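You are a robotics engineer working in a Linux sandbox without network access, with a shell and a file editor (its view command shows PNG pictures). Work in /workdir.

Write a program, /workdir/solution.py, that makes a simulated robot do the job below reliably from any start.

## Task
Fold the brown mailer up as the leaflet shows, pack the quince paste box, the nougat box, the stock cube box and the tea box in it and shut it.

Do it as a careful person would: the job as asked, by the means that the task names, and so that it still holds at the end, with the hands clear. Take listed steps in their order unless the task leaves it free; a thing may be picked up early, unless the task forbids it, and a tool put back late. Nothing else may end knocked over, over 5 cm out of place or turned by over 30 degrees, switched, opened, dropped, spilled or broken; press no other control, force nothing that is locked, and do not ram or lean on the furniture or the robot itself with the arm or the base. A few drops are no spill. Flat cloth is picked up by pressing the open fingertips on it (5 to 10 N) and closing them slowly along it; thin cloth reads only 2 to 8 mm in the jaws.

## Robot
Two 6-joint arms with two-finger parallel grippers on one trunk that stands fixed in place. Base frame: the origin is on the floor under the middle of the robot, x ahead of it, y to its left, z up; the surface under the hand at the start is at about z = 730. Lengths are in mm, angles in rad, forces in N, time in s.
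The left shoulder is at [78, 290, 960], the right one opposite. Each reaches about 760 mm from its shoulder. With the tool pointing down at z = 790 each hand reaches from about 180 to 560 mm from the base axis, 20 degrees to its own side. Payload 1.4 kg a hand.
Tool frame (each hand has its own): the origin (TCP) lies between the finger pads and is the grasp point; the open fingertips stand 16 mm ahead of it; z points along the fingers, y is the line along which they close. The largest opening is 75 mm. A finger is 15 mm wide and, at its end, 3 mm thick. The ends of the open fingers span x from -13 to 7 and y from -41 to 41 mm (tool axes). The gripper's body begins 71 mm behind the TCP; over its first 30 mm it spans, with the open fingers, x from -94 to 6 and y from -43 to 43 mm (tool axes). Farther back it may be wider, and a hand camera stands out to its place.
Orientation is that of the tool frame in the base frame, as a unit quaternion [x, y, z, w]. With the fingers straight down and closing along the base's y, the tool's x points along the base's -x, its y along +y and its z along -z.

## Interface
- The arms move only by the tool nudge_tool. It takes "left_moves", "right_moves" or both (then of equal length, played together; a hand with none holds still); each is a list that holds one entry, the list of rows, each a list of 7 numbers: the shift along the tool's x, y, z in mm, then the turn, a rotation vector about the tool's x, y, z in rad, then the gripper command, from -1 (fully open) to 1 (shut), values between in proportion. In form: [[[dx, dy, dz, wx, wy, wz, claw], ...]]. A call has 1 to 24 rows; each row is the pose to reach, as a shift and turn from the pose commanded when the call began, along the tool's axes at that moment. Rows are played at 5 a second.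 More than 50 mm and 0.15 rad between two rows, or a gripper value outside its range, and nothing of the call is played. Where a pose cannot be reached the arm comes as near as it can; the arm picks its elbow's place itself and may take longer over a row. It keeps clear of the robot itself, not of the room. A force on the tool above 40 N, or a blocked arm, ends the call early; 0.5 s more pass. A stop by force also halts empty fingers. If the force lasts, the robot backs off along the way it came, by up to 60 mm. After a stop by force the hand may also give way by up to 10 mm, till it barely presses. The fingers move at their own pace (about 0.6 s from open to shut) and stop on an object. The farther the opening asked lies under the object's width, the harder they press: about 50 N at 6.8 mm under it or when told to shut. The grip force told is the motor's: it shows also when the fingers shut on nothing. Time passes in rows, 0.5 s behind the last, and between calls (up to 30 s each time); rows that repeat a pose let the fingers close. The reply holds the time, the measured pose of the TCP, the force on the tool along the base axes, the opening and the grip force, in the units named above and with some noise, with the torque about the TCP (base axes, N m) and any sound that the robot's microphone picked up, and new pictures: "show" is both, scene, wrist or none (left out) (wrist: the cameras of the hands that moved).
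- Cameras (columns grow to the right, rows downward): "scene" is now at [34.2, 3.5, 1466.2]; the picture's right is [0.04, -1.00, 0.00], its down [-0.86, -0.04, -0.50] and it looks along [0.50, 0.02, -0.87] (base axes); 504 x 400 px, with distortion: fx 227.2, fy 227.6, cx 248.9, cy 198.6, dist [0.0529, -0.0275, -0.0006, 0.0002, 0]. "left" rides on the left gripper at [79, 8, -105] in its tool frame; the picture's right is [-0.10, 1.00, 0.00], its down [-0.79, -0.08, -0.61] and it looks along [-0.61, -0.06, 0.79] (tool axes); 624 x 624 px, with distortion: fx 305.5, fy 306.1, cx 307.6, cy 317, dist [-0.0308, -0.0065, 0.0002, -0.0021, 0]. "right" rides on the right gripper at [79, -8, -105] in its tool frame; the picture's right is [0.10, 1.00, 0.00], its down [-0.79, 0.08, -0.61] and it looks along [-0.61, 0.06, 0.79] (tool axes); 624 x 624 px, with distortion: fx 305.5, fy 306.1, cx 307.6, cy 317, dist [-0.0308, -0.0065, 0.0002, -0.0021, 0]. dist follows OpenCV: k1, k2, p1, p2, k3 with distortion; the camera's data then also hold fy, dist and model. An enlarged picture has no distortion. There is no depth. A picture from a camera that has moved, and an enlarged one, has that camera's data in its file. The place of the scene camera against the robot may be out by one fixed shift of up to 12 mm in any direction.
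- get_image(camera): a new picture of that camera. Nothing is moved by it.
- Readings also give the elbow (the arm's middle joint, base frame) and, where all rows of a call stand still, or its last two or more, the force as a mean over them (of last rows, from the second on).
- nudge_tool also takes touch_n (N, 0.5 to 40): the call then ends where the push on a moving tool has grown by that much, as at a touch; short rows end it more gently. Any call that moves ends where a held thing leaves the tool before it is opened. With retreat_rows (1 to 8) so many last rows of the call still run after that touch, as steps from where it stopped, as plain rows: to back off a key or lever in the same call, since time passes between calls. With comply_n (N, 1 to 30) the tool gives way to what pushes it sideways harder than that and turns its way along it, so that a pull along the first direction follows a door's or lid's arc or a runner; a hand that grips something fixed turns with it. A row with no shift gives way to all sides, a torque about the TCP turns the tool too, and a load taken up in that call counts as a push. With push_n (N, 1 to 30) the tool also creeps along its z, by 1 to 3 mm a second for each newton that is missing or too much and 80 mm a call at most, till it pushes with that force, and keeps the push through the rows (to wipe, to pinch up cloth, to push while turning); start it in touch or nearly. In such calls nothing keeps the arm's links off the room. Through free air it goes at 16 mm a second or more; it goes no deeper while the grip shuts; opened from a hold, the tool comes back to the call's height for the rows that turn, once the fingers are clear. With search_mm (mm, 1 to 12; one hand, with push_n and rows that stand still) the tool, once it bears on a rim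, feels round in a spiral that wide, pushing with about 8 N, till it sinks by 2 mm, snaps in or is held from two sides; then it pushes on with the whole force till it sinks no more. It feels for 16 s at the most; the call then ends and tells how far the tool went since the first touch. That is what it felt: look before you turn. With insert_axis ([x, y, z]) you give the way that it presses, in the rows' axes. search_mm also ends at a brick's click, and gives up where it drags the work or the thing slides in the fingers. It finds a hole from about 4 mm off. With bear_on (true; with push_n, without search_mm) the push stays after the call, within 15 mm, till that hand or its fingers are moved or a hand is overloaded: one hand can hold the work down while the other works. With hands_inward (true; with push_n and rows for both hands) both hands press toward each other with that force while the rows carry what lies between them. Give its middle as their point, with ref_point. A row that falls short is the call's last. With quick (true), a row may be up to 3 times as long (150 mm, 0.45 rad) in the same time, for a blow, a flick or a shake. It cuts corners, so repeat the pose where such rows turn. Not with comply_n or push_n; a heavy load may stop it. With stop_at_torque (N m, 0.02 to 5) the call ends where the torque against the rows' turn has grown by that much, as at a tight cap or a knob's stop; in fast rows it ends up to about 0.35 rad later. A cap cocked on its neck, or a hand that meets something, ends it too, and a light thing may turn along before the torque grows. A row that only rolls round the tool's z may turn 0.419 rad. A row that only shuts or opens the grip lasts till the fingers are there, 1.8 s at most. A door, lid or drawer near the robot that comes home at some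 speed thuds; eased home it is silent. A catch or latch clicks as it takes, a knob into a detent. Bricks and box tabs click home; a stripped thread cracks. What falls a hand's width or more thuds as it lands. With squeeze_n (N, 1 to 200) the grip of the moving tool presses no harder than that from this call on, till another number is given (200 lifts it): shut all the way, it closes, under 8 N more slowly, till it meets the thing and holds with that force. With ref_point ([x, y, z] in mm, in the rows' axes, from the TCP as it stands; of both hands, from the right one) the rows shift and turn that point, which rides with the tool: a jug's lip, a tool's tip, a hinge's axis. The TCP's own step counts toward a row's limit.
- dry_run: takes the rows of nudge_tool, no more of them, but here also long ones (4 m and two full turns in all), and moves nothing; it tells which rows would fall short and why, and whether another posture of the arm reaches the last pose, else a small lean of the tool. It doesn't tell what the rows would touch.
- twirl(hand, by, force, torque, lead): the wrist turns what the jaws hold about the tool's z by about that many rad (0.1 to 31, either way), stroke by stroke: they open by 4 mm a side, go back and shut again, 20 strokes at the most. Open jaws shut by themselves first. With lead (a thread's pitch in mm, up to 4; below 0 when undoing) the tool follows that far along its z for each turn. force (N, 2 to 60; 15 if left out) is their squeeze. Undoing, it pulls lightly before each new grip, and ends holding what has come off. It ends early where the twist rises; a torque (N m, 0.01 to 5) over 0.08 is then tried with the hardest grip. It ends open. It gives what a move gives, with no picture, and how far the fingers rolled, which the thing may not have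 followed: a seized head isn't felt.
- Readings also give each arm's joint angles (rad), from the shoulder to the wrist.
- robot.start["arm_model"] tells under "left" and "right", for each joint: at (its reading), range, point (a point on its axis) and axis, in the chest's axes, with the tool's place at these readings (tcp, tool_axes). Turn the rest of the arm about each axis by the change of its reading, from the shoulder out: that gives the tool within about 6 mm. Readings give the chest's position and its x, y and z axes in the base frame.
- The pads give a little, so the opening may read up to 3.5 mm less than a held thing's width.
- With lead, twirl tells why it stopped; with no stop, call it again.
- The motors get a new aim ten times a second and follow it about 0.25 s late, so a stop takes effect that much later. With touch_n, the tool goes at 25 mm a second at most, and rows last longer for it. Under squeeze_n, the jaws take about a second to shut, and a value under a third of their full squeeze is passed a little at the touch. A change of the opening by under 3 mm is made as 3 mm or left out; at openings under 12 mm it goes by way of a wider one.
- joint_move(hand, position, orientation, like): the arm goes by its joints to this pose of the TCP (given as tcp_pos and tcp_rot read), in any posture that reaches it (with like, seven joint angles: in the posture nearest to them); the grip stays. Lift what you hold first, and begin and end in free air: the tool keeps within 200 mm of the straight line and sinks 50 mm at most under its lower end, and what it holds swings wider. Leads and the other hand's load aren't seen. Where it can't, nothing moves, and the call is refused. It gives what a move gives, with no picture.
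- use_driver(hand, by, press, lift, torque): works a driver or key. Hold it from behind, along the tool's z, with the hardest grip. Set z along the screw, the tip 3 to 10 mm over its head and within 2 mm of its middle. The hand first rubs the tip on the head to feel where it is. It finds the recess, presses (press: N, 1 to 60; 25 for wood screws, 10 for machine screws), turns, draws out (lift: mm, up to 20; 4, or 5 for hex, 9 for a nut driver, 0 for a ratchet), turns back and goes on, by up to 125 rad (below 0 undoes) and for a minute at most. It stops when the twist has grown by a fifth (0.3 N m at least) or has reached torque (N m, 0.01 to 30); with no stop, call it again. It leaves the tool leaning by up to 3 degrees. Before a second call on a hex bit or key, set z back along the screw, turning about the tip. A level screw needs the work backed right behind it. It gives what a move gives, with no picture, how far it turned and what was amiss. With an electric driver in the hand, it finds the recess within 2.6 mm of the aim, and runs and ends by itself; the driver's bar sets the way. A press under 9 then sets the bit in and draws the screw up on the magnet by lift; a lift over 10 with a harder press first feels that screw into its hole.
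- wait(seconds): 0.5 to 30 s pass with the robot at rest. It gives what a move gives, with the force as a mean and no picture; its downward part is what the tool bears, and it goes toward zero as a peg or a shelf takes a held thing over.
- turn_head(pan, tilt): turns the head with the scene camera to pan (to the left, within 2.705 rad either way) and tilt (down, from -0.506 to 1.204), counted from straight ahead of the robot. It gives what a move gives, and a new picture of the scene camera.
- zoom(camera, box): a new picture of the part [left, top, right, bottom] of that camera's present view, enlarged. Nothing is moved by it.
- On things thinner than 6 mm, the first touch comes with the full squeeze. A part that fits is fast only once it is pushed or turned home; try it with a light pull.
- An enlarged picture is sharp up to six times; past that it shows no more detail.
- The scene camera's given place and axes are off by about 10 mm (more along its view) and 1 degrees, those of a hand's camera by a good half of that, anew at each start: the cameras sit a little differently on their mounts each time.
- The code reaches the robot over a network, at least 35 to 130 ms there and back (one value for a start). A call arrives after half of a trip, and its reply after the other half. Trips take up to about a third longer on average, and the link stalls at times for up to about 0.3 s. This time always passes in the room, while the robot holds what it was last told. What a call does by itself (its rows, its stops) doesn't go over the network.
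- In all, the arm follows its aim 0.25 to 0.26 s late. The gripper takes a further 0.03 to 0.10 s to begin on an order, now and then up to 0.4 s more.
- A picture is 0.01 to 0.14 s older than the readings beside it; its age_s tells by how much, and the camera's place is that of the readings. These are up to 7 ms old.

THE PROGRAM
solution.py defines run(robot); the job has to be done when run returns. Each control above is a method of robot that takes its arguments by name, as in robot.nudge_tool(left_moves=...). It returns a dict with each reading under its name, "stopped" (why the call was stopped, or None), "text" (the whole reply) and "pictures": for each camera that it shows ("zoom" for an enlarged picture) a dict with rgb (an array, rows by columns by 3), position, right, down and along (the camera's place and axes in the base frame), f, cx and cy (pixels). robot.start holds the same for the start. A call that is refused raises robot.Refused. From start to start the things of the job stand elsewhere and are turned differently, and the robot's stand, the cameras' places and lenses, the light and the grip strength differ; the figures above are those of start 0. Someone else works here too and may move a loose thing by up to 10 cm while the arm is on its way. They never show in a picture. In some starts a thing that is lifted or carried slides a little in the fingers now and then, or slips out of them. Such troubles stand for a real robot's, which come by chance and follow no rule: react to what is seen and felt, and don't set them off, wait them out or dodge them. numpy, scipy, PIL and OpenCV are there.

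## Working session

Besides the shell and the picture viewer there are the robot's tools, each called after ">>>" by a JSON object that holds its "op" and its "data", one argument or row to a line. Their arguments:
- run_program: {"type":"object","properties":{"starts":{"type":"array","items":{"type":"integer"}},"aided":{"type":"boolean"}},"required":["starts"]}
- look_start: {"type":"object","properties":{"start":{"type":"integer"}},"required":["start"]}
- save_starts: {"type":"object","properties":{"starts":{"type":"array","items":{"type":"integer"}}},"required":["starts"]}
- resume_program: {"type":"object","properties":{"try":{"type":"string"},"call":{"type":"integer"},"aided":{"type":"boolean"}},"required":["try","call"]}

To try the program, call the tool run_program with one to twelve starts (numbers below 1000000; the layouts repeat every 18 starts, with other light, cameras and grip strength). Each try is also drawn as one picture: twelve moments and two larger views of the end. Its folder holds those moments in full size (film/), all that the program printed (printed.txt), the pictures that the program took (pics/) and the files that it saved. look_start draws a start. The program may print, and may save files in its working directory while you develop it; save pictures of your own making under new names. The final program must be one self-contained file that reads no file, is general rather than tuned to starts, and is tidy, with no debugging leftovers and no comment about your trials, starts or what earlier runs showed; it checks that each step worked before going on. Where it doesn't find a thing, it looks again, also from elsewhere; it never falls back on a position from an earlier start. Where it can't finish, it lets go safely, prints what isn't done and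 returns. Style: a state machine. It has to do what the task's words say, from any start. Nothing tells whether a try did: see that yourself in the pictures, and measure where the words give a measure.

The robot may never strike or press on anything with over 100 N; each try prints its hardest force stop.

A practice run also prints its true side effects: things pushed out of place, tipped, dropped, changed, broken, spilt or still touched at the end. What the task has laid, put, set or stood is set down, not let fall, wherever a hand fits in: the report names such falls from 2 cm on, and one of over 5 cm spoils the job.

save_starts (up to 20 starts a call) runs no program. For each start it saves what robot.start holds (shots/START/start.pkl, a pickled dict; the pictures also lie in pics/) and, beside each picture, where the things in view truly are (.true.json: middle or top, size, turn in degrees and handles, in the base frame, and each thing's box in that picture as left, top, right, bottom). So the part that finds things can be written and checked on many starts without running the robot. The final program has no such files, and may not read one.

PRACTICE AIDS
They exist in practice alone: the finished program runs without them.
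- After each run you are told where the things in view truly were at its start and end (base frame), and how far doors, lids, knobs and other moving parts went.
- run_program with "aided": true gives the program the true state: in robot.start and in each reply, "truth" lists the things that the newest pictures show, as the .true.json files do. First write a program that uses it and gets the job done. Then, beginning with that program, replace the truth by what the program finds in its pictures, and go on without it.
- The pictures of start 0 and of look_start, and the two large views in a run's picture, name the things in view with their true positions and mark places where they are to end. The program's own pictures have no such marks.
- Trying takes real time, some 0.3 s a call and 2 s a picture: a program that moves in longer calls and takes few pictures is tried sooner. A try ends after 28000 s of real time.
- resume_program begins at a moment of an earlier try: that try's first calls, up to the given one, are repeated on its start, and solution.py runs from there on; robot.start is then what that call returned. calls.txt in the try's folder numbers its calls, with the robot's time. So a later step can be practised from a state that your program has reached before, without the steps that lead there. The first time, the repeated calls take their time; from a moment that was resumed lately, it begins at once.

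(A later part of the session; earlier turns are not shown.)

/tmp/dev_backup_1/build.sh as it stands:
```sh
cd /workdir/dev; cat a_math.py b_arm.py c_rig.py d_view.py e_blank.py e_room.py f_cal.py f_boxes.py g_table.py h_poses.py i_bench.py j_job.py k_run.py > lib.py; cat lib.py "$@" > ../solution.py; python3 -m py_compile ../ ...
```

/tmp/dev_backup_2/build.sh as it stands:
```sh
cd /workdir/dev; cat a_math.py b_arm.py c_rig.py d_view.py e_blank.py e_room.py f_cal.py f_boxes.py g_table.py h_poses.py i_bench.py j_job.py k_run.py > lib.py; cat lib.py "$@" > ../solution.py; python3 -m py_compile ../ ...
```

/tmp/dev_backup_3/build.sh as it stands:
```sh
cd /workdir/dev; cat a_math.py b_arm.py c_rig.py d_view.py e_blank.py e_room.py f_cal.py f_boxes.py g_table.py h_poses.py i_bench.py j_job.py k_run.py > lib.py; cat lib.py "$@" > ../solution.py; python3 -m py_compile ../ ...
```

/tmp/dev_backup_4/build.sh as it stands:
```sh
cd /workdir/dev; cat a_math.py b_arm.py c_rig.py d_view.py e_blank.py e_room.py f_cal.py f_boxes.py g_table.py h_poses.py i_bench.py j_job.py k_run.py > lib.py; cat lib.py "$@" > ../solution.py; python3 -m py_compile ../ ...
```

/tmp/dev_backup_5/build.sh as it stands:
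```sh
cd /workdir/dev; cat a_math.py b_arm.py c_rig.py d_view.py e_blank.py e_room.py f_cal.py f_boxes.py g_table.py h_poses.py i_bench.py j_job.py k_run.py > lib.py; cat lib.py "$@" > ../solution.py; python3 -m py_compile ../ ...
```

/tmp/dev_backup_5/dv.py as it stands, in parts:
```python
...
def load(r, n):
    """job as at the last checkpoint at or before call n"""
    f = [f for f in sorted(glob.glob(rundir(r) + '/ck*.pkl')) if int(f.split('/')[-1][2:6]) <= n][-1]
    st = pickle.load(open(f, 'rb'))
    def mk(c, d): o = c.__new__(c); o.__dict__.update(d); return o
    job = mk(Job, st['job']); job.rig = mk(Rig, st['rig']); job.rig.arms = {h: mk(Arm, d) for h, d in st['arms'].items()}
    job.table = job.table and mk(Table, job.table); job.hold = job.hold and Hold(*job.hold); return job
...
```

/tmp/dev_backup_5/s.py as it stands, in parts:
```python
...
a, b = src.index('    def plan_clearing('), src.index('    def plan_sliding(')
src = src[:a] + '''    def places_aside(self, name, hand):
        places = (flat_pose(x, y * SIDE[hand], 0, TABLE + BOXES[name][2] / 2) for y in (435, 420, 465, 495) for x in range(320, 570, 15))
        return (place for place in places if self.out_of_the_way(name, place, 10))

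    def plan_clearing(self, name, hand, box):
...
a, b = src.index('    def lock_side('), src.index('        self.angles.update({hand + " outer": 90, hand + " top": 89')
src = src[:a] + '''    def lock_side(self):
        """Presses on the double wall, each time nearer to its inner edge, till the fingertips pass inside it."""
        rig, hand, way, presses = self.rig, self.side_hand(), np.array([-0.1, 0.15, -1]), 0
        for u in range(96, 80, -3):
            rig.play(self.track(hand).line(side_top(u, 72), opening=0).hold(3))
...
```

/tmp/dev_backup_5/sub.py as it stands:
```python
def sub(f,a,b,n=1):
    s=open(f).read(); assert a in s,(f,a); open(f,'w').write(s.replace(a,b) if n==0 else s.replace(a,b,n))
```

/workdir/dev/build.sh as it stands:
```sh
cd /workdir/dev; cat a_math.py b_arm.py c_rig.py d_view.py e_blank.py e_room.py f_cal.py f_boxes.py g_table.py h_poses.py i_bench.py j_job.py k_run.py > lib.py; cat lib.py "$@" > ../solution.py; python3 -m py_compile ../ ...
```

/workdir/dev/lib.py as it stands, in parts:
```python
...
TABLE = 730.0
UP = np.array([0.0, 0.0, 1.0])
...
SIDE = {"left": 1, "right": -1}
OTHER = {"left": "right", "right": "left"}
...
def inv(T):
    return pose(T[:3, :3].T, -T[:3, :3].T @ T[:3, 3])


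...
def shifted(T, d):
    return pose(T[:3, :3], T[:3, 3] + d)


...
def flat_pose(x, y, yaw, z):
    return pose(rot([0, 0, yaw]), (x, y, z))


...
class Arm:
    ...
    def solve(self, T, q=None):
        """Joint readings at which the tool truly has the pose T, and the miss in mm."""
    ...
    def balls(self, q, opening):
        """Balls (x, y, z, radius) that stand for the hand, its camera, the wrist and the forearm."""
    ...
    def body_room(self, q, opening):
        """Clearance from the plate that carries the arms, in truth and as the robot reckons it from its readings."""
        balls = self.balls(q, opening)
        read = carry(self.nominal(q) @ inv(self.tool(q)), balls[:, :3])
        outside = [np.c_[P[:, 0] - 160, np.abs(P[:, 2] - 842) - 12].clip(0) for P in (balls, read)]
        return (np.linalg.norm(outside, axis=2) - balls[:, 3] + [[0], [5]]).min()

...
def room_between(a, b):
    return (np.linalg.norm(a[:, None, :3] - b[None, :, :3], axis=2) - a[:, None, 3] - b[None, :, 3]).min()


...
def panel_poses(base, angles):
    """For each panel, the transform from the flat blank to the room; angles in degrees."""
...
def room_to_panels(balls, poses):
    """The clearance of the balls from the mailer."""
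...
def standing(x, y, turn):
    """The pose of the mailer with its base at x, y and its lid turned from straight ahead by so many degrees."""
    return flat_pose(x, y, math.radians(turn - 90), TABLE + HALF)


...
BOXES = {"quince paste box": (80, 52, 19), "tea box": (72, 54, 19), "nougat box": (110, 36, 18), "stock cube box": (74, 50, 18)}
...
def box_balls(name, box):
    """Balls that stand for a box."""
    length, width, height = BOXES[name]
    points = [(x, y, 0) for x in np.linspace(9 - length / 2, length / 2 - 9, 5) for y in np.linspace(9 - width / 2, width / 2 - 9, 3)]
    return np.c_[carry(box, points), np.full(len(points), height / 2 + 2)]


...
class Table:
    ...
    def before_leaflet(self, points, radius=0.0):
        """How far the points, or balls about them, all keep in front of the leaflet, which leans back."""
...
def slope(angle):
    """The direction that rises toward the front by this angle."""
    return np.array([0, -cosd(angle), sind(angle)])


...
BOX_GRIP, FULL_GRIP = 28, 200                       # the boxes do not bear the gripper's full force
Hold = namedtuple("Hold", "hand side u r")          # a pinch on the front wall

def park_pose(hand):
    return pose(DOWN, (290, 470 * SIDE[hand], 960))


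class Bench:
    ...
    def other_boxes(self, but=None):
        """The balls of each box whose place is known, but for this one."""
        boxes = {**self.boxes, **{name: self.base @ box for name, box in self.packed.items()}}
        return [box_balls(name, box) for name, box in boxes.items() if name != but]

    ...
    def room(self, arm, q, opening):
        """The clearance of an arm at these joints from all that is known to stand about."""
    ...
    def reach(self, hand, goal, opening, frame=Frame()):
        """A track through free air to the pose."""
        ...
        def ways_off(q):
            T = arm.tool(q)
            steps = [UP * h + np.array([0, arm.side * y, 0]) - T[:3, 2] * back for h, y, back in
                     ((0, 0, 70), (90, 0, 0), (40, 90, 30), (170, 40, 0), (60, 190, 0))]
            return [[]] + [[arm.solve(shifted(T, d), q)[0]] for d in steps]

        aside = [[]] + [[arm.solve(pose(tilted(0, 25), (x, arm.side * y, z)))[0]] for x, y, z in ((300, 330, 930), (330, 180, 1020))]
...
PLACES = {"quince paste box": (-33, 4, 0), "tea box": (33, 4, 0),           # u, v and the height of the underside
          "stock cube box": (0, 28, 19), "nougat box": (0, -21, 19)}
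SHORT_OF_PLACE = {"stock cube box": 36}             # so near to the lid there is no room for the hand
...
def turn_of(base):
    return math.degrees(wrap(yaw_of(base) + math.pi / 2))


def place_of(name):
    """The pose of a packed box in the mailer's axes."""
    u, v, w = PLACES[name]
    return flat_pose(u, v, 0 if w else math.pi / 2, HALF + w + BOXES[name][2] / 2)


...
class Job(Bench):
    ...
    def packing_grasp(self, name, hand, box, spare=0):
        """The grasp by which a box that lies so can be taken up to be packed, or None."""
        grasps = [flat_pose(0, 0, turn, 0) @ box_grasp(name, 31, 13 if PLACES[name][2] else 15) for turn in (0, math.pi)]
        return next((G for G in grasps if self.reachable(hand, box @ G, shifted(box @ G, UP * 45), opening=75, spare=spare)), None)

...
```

```bash
cd /workdir/dev; sh build.sh; cat > t.py <<'E'
from dv import *
job = load('154_start203', 413); rig=job.rig
print(job.work_x, job.base[:3,3], turn_of(job.base), job.packed.keys(), job.boxes.keys())
name='stock cube box'; hand='left'; arm=rig.arms[hand]
box=job.boxes[name]; grasp=job.packing_grasp(name,hand,box)
w=19
tail, place = -SIDE[hand] * U if w else slope(0), shifted(place_of(name), (0, -SHORT_OF_PLACE.get(name, 0), 0))
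tool = min((place @ flat_pose(0, 0, turn, 0) @ grasp for turn in (0, math.pi)), key=lambda T: T[:3, 2] @ tail)
print(tool)
del job.boxes[name]
arm.cargo=box_balls(name, inv(grasp))
for x,y,t in ((411.3,-14.1,28.2),(425,0,27),(425,-15,27),(411,0,27),(400,0,27),(440,0,27),(425,15,27),(425,0,22),(425,0,33)):
    job.base=standing(x,y,t)
    out=[]
    for h in (53,12,0):
        T=shifted(job.base@tool,UP*h); q,miss=arm.solve(T); balls=arm.balls(q,43)
        out.append((h, round(miss,1), round(job.room(arm,q,43)), round(arm.body_room(q,43)), round(room_to_panels(balls,panel_poses(job.base,job.angles)))))
    print(x,y,t,q,out)
    arm.q=arm.solve(shifted(box@grasp,UP*35))[0]; arm.opening=43
    try: tr=job.reach(hand,shifted(job.base@tool,UP*53),43); print('   ok',len(tr.rows))
    except Trouble as e: print('   ',e)
E
python3 t.py
```

```text
425 [411.29 -14.1  731.4 ] 28.15927274574313 dict_keys(['quince paste box', 'tea box']) dict_keys(['nougat box'])Traceback (most recent call last):
  File "/workdir/dev/t.py", line 5, in <module>
    box=job.boxes[name]; grasp=job.packing_grasp(name,hand,box)
        ~~~~~~~~~^^^^^^
KeyError: 'stock cube box'
```

```bash
cd /workdir/dev; sed -i "s/box=job.boxes\[name\];/box=job.boxes[name]=flat_pose(464.9,429.1,0,739);/" t.py; python3 t.py
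```

```text
425 [411.29 -14.1  731.4 ] 28.15927274574313 dict_keys(['quince paste box', 'tea box']) dict_keys(['nougat box'])
[[-0.86  0.    0.52 -6.18]
 [ 0.    1.    0.   -8.  ]
 [-0.52  0.   -0.86 42.2 ]
 [ 0.    0.    0.    1.  ]]
411.3 -14.1 28.2 [ 0.71  0.68  1.82  0.1   1.37 -0.3 ] [(53, np.float64(0.0), 13, 177, 13), (12, np.float64(0.0), 12, 175, 12), (0, np.float64(0.0), 12, 176, 12)]
    the left hand finds no free way to [401. -12. 827.]
425 0 27 [ 0.66  0.69  1.8   0.12  1.34 -0.36] [(53, np.float64(0.0), 12, 193, 12), (12, np.float64(0.0), 12, 192, 12), (0, np.float64(0.0), 9, 192, 9)]
   ok 23
425 -15 27 [ 0.69  0.71  1.75  0.14  1.35 -0.34] [(53, np.float64(0.0), 12, 193, 12), (12, np.float64(0.0), 12, 192, 12), (0, np.float64(0.0), 10, 192, 10)]
   ok 23
411 0 27 [ 0.68  0.66  1.86  0.09  1.35 -0.34] [(53, np.float64(0.0), 12, 179, 12), (12, np.float64(0.0), 12, 177, 12), (0, np.float64(0.0), 10, 178, 10)]
    the left hand finds no free way to [401.   2. 827.]
400 0 27 [ 0.7   0.63  1.91  0.06  1.35 -0.33] [(53, np.float64(0.0), 12, 168, 12), (12, np.float64(0.0), 12, 166, 12), (0, np.float64(0.0), 10, 167, 10)]
    the left hand finds no free way to [390.   2. 827.]
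440 0 27 [ 0.64  0.72  1.74  0.16  1.33 -0.38] [(53, np.float64(0.0), 12, 208, 12), (12, np.float64(0.0), 12, 207, 12), (0, np.float64(0.0), 8, 207, 8)]
   ok 24
425 15 27 [ 0.63  0.66  1.85  0.11  1.32 -0.39] [(53, np.float64(0.0), 12, 193, 12), (12, np.float64(0.0), 12, 192, 12), (0, np.float64(0.0), 7, 192, 7)]
   ok 23
425 0 22 [ 0.65  0.69  1.79  0.15  1.29 -0.45] [(53, np.float64(0.0), 12, 203, 12), (12, np.float64(0.0), 12, 199, 12), (0, np.float64(0.0), 3, 199, 3)]
   ok 24
425 0 33 [ 0.67  0.68  1.82  0.09  1.39 -0.26] [(53, np.float64(0.0), 13, 181, 13), (12, np.float64(0.0), 12, 180, 12), (0, np.float64(0.0), 12, 180, 12)]
    the left hand finds no free way to [415.   1. 827.]
```

```bash
cd /workdir/dev; cat > t.py <<'E'
from dv import *
import lib
job = load('154_start203', 413); rig=job.rig
name='stock cube box'; hand='left'; arm=rig.arms[hand]
box=flat_pose(464.9,429.1,0,739); grasp=job.packing_grasp(name,hand,box)
w=19
tail, place = -SIDE[hand] * U if w else slope(0), shifted(place_of(name), (0, -SHORT_OF_PLACE.get(name, 0), 0))
tool = min((place @ flat_pose(0, 0, turn, 0) @ grasp for turn in (0, math.pi)), key=lambda T: T[:3, 2] @ tail)
arm.cargo=box_balls(name, inv(grasp))
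print(job.angles, job.table.__dict__)
def parts(q,o=43):
    balls, other = arm.balls(q, o), rig.arms['right']
    P=panel_poses(job.base, job.angles)
    k=min(P,key=lambda n:room_to_panels(balls,{n:P[n]}))
    i=int(np.argmin([room_to_panels(b[None],P) for b in balls]))
    return np.array([arm.body_room(q, o), (balls[:, 2] - balls[:, 3]).min() - TABLE, room_between(balls, other.balls(other.q, other.opening)) - 10, job.table.before_leaflet(balls, balls[:, 3]), room_to_panels(balls, P), min(room_between(balls, box) + 10 for box in job.other_boxes())]).round(), k, i, len(balls)
for x,y,t in ((411.3,-14.1,28.2),(425,0,27)):
    job.base=standing(x,y,t)
    arm.q=q0=arm.solve(shifted(box@grasp,UP*35))[0]; arm.opening=43
    q1=arm.solve(shifted(job.base@tool,UP*53))[0]
    print(q0,q1)
    for q in np.linspace(q0,q1,12): print(arm.tool(q)[:3,3], parts(q))
    try:
        tr=job.reach(hand,shifted(job.base@tool,UP*53),43)
        for q,_,_ in tr.rows: print('   ',arm.tool(q)[:3,3], parts(q))
    except Trouble as e: print(e)
E
python3 t.py; cat e_room.py
```

```text
{'front': 87, 'back': np.float64(89.12454134160899), 'lid': np.float64(0.9751205730191559), 'right back ear': 90, 'base': 0, 'left back ear': 90, 'left front ear': 90, 'left outer': 90, 'left top': 89, 'left inner': 91, 'right front ear': 90, 'right outer': 90, 'right top': 89, 'right inner': 91} {'turn': array([[1., 0.],
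       [0., 1.]]), 'near': np.float64(272.0), 'left': np.float64(640.0), 'right': np.float64(-544.0), 'foot': array([[ 892., -344.],
       [ 880., -340.],
       [ 872., -336.],
       [ 860., -332.],
       [ 848., -328.],
       [ 836., -324.],
       [ 824., -320.],
       [ 812., -316.],
       [ 800., -312.],
       [ 788., -308.],
       [ 776., -304.],
       [ 764., -300.],
       [ 756., -296.],
       [ 744., -292.],
       [ 732., -288.],
       [ 720., -284.],
       [ 708., -280.],
       [ 700., -276.],
       [ 688., -272.],
       [ 688., -268.],
       [ 688., -264.],
       [ 688., -260.],
       [ 688., -256.],
       [ 688., -252.],
       [ 688., -248.],
       [ 688., -244.],
       [ 688., -240.],
       [ 688., -236.],
       [ 688., -232.],
       [ 688., -228.],
       [ 692., -224.],
       [ 692., -220.],
       [ 692., -216.],
       [ 692., -212.],
       [ 692., -208.],
       [ 696., -204.],
       [ 696., -200.],
       [ 696., -196.],
       [ 696., -192.],
       [ 700., -188.],
       [ 700., -184.],
       [ 700., -180.],
       [ 704., -176.],
       [ 704., -172.],
       [ 704., -168.],
       [ 704., -164.],
       [ 704., -160.],
       [ 708., -156.],
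       [ 708., -152.],
       [ 708., -148.],
       [ 708., -144.],
       [ 712., -140.],
       [ 712., -136.],
       [ 712., -132.],
       [ 712., -128.],
       [ 712., -124.],
       [ 716., -120.],
       [ 716., -116.],
       [ 716., -112.],
       [ 716., -108.],
       [ 716., -104.],
       [ 720., -100.],
       [ 720.,  -96.],
       [ 720.,  -92.],
       [ 720.,  -88.],
       [ 724.,  -84.],
       [ 724.,  -80.],
       [ 724.,  -76.],
       [ 728.,  -72.],
       [ 728.,  -68.],
       [ 728.,  -64.],
       [ 728.,  -60.],
       [ 732.,  -56.],
       [ 732.,  -52.],
       [ 732.,  -48.],
       [ 732.,  -44.],
       [ 736.,  -40.],
       [ 736.,  -36.],
       [ 736.,  -32.],
       [ 736.,  -28.],
       [ 736.,  -24.],
       [ 736.,  -20.],
       [ 740.,  -16.],
       [ 740.,  -12.],
       [ 740.,   -8.],
       [ 740.,   -4.],
       [ 744.,    0.],
       [ 744.,    4.],
       [ 744.,    8.],
       [ 744.,   12.],
       [ 744.,   16.],
       [ 748.,   20.],
       [ 748.,   24.],
       [ 748.,   28.],
       [ 752.,   32.],
       [ 752.,   36.],
       [ 752.,   40.],
       [ 752.,   44.],
       [ 756.,   48.],
       [ 756.,   52.],
       [ 760.,   56.],
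       [ 760.,   60.],
       [ 760.,   64.],
       [ 760.,   68.],
       [ 760.,   72.],
       [ 760.,   76.],
       [ 760.,   80.],
       [ 764.,   84.],
       [ 764.,   88.],
       [ 764.,   92.],
       [ 768.,   96.],
       [ 768.,  100.],
       [ 768.,  104.],
       [ 768.,  108.],
       [ 772.,  112.],
       [ 772.,  116.],
       [ 772.,  120.],
       [ 772.,  124.],
       [ 772.,  128.],
       [ 776.,  132.],
       [ 776.,  136.],
       [ 780.,  140.],
       [ 828.,  144.]])}
[-0.36  0.53  2.02  0.05  1.39 -0.3 ] [ 0.71  0.56  1.76  0.27  1.37 -0.3 ]
[458.66 429.08 786.79] (array([162.,  38., 636., 394., 249., 345.]), 'left wing', 12, 51)
[473.81 391.34 790.38] (array([179.,  42., 619., 357., 217., 312.]), 'left wing', 12, 51)
[485.21 351.89 793.99] (array([193.,  46., 601., 324., 184., 279.]), 'left wing', 12, 51)
[492.67 311.1  797.61] (array([204.,  49., 583., 297., 150., 246.]), 'left wing', 12, 51)
[496.03 269.37 801.23] (array([212.,  53., 564., 278., 115., 211.]), 'left wing', 12, 51)
[495.18 227.14 804.86] (array([217.,  57., 544., 262.,  81., 175.]), 'left wing', 12, 51)
[490.05 184.83 808.49] (array([218.,  61., 524., 256.,  49., 140.]), 'left wing', 12, 51)
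[480.64 142.88 812.12] (array([217.,  64., 495., 256.,  20., 105.]), 'left wing', 12, 51)
[466.95 101.75 815.74] (array([212.,  68., 450., 260., -10.,  77.]), 'left wing', 12, 51)
[449.08  61.87 819.36] (array([203.,  72., 407., 271., -25.,  61.]), 'tuck', 21, 51)
[427.13  23.68 822.98] (array([192.,  76., 365., 286., -20.,  62.]), 'tuck', 14, 51)
[401.28 -12.39 826.6 ] (array([177.,  79., 327., 305.,  13.,  66.]), 'lid', 6, 51)
the left hand finds no free way to [401. -12. 827.]
[-0.36  0.53  2.02  0.05  1.39 -0.3 ] [ 0.66  0.57  1.75  0.29  1.34 -0.36]
[458.66 429.08 786.79] (array([162.,  38., 636., 394., 234., 331.]), 'left wing', 12, 51)
[473.54 392.95 790.34] (array([178.,  42., 620., 358., 201., 299.]), 'left wing', 7, 51)
[484.96 355.19 793.91] (array([192.,  46., 603., 326., 168., 267.]), 'left wing', 7, 51)
[492.75 316.11 797.5 ] (array([204.,  49., 586., 300., 135., 235.]), 'left wing', 7, 51)
[496.77 276.09 801.11] (array([213.,  53., 567., 280., 101., 201.]), 'left wing', 7, 51)
[496.9  235.5  804.73] (array([219.,  57., 549., 263.,  68., 166.]), 'left wing', 12, 51)
[493.08 194.72 808.36] (array([222.,  61., 530., 255.,  36., 131.]), 'left wing', 12, 51)
[485.27 154.15 812.  ] (array([222.,  64., 506., 254.,   9.,  98.]), 'left wing', 12, 51)
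[473.49 114.19 815.64] (array([220.,  68., 463., 258., -17.,  72.]), 'left wing', 12, 51)
[457.79  75.24 819.29] (array([214.,  72., 421., 266., -31.,  60.]), 'tuck', 21, 51)
[438.25  37.68 822.94] (array([205.,  76., 380., 280., -20.,  62.]), 'tuck', 17, 51)
[415.01   1.91 826.6 ] (array([193.,  79., 342., 295.,  12.,  66.]), 'lid', 6, 51)
    [463.19 401.2  808.6 ] (array([168.,  60., 618., 377., 207., 312.]), 'left wing', 12, 51)
    [464.27 372.92 830.73] (array([172.,  82., 601., 363., 180., 295.]), 'left wing', 7, 51)
    [461.81 344.72 853.02] (array([176., 103., 585., 355., 154., 276.]), 'left wing', 7, 51)
    [455.81 317.11 875.34] (array([179., 125., 571., 353., 132., 259.]), 'left wing', 7, 51)
    [446.35 290.59 897.53] (array([182., 146., 559., 356., 116., 248.]), 'left wing', 7, 51)
    [433.56 265.64 919.44] (array([185., 167., 549., 365.,  97., 241.]), 'left wing', 29, 51)
    [417.67 242.76 940.95] (array([189., 188., 535., 375.,  86., 238.]), 'left wing', 35, 51)
    [398.98 222.38 961.89] (array([193., 208., 517., 387.,  84., 241.]), 'left wing', 38, 51)
    [377.84 204.91 982.14] (array([199., 228., 497., 404.,  88., 249.]), 'tuck', 41, 51)
    [ 354.67  190.69 1001.55] (array([207., 247., 480., 423.,  93., 262.]), 'tuck', 41, 51)
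    [ 329.95  180.02 1020.  ] (array([205., 265., 458., 444., 110., 279.]), 'tuck', 41, 51)
    [ 340.02  165.73 1008.82] (array([204., 254., 451., 432.,  89., 261.]), 'tuck', 41, 51)
    [349.48 151.35 997.05] (array([203., 243., 444., 419.,  70., 244.]), 'tuck', 41, 51)
    [358.29 136.88 984.74] (array([198., 231., 437., 408.,  53., 227.]), 'tuck', 41, 51)
    [366.42 122.33 971.91] (array([192., 218., 431., 396.,  36., 211.]), 'tuck', 43, 51)
    [373.83 107.71 958.61] (array([188., 206., 425., 382.,  17., 195.]), 'tuck', 43, 51)
    [380.48  93.03 944.87] (array([185., 193., 418., 372.,  13., 180.]), 'tuck', 43, 51)
    [386.33  78.3  930.74] (array([184., 180., 402., 363.,  17., 166.]), 'tuck', 43, 51)
    [391.33  63.54 916.29] (array([185., 166., 388., 356.,  14., 153.]), 'tuck', 4, 51)
    [395.44  48.79 901.56] (array([188., 153., 375., 347.,  10., 139.]), 'tuck', 6, 51)
    [398.61  34.06 886.62] (array([192., 138., 363., 337.,  13., 125.]), 'tuck', 6, 51)
    [408.14  17.43 857.5 ] (array([192., 110., 351., 315.,  12.,  96.]), 'tuck', 6, 51)
    [415.01   1.91 826.6 ] (array([193.,  79., 342., 295.,  12.,  66.]), 'lid', 6, 51)


def agreement(view, base, angles):
    """How well the mailer in this shape covers the card in the picture, from 0 to 1."""
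    mask, card = draw_mailer(view, view.camera, panel_poses(base, angles))[::2, ::2], view.likeness("card")
    return 2 * (mask * card).sum() / (mask.sum() + card.sum() + 1)


def best_fit(view, starts, loose):
    """Of the fits from these poses and shapes of the mailer, the one that agrees best with the picture."""
    fits = [fit_mailer(view, base, angles, loose) for base, angles in starts]
    return max(fits, key=lambda fit: agreement(view, *fit[:2]) + 0.2 * fit[2])


def room_to_panels(balls, poses):
    """The clearance of the balls from the mailer."""
    room = np.inf
    for name, T in poses.items():
        P, a = carry(inv(T), balls[:, :3]), np.array(PANELS[name][3], float)
        edge, to = np.roll(a, -1, 0) - a, P[:, None, :2] - a
        along = np.clip((to * edge).sum(2) / (edge * edge).sum(1), 0, 1)
        beside = np.linalg.norm(to - along[..., None] * edge, axis=2).min(1)
        turn = edge[:, 0] * to[..., 1] - edge[:, 1] * to[..., 0]
        crossing = ((to[..., 1] >= 0) != (to[..., 1] >= edge[:, 1])) & (turn * edge[:, 1] > 0)
        beside[crossing.sum(1) % 2 == 1] = 0
        room = min(room, (np.hypot(beside, P[:, 2]) - balls[:, 3]).min() - HALF)
    return room


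def corners(base, angles):
    """The corners of all panels."""
    return np.concatenate([carry(T, [(u, v, 0) for u, v in PANELS[name][3]]) for name, T in panel_poses(base, angles).items()])


def standing(x, y, turn):
    """The pose of the mailer with its base at x, y and its lid turned from straight ahead by so many degrees."""
    return flat_pose(x, y, math.radians(turn - 90), TABLE + HALF)
```

```bash
cd /workdir/dev; cat > /tmp/e.py <<'E'
from sub import sub
sub('i_bench.py', '''            T = arm.tool(q)
            steps = [UP * h + np.array([0, arm.side * y, 0]) - T[:3, 2] * back for h, y, back in
                     ((0, 0, 70), (90, 0, 0), (40, 90, 30), (170, 40, 0), (60, 190, 0))]
            return [[]] + [[arm.solve(shifted(T, d), q)[0]] for d in steps]
''', '''            T = arm.tool(q)
            steps = [np.array([x, arm.side * y, z]) - T[:3, 2] * back for x, y, z, back in WAYS_OFF]
            return [[]] + [[arm.solve(shifted(T, step), q)[0]] for step in steps]
''')
sub('i_bench.py', '''Hold = namedtuple(''', '''WAYS_OFF = ((0, 0, 0, 70), (0, 0, 90, 0), (0, 90, 40, 30), (0, 40, 170, 0), (0, 190, 60, 0), (-70, 20, 60, 0))
Hold = namedtuple(''')
E
PYTHONPATH=. python3 /tmp/e.py; sh build.sh; cat > t.py <<'E'
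from dv import *
import lib, time
job = load('154_start203', 413); rig=job.rig
rng=np.random.default_rng(0)
W0=lib.WAYS_OFF
for name in PLACES:
  for hand in SIDE:
    arm=rig.arms[hand]; w=PLACES[name][2]; oth=rig.arms[OTHER[hand]]; oth.q=oth.solve(park_pose(oth.hand))[0]; oth.cargo=np.zeros((0,4))
    job.boxes={}; job.packed={n:place_of(n) for n in list(PLACES)[:list(PLACES).index(name)]}
    box=flat_pose(464.9,429.1*SIDE[hand],0,739); arm.cargo=np.zeros((0,4)); grasp=job.packing_grasp(name,hand,box)
    tail, place = -SIDE[hand] * U if w else slope(0), shifted(place_of(name), (0, -SHORT_OF_PLACE.get(name, 0), 0))
    tool = min((place @ flat_pose(0, 0, turn, 0) @ grasp for turn in (0, math.pi)), key=lambda T: T[:3, 2] @ tail)
    arm.cargo=box_balls(name, inv(grasp)); o=BOXES[name][1]-7
    res={}
    for k,W in (('old',W0[:5]),('new',W0)):
      lib.WAYS_OFF=W; out=[]; rng=np.random.default_rng(0)
      for i in range(10):
        job.base=standing(425+rng.uniform(-22,22),rng.uniform(-22,22),(27*SIDE[hand] if w else rng.choice([27,-27]))+rng.uniform(-7,7))
        arm.q=arm.solve(shifted(box@grasp,UP*35))[0]; arm.opening=o
        try:
            tr=job.reach(hand,shifted(job.base@tool,UP*(72-w)),o)
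            out.append('%3d/%2d'%(min(job.room(arm,q,o) for q,_,_ in tr.rows), len(tr.rows)))
        except Trouble as e: out.append('  X   ')
      print(name[:6],hand[0],k,' '.join(out))
E
time python3 t.py
```

```text
quince l old   2/20   3/20   2/13   1/12   3/20   1/13   2/13   2/13   1/12   2/13
quince l new   2/20   3/19   2/13   1/12   3/20   1/13   2/13   2/13   1/12   2/13
quince r old   2/15   2/15   3/22   X      2/14   2/22   3/22   3/22   3/22   3/22
quince r new   2/15   2/15   3/22   3/22   2/14   3/21   3/22   3/22   3/22   3/22
tea bo l old   3/22   3/21   2/15   2/16   3/22   2/15   2/15   2/14   2/15   2/15
tea bo l new   3/22   3/21   2/15   2/16   3/22   2/15   2/15   2/14   2/15   2/15
tea bo r old   2/13   1/13   3/20   3/20   1/12   3/20   3/20   3/20   3/20   3/20
tea bo r new   2/13   1/13   3/20   3/20   1/12   3/20   3/20   3/20   3/20   3/20
stock  l old  11/24   X     11/23  11/24   9/23  10/24  11/24   X      X     11/23
stock  l new  12/25  12/23  12/24  11/25  12/24  12/24  12/25  12/24  12/23  12/24
stock  r old   8/22   9/24  10/23   8/22  11/24   0/21   X      6/24  11/24  11/24
stock  r new  12/23  12/25  12/24  12/23  12/25  12/24  12/23  12/25  12/25  12/25
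nougat l old  24/25  19/25  18/24  25/24  20/26  19/26  19/25  19/26  20/25  24/24
nougat l new  26/25  19/25  27/24  25/24  27/24  24/24  26/25  18/24  20/23  27/24
nougat r old  19/25  20/27  20/26  20/25  25/24  20/26  20/25  20/27  25/24  25/24
nougat r new  25/23  27/25  27/24  27/23  25/24  24/24  20/25  25/25  26/25  25/24
real	3m44.142s
user	3m43.275s
sys	0m0.053s
```

```bash
cd /workdir/dev; sh build.sh; grep -c "harness" ../solution.py; wc ../solution.py
```

```text
0
  2322  14572 116702 ../solution.py
```

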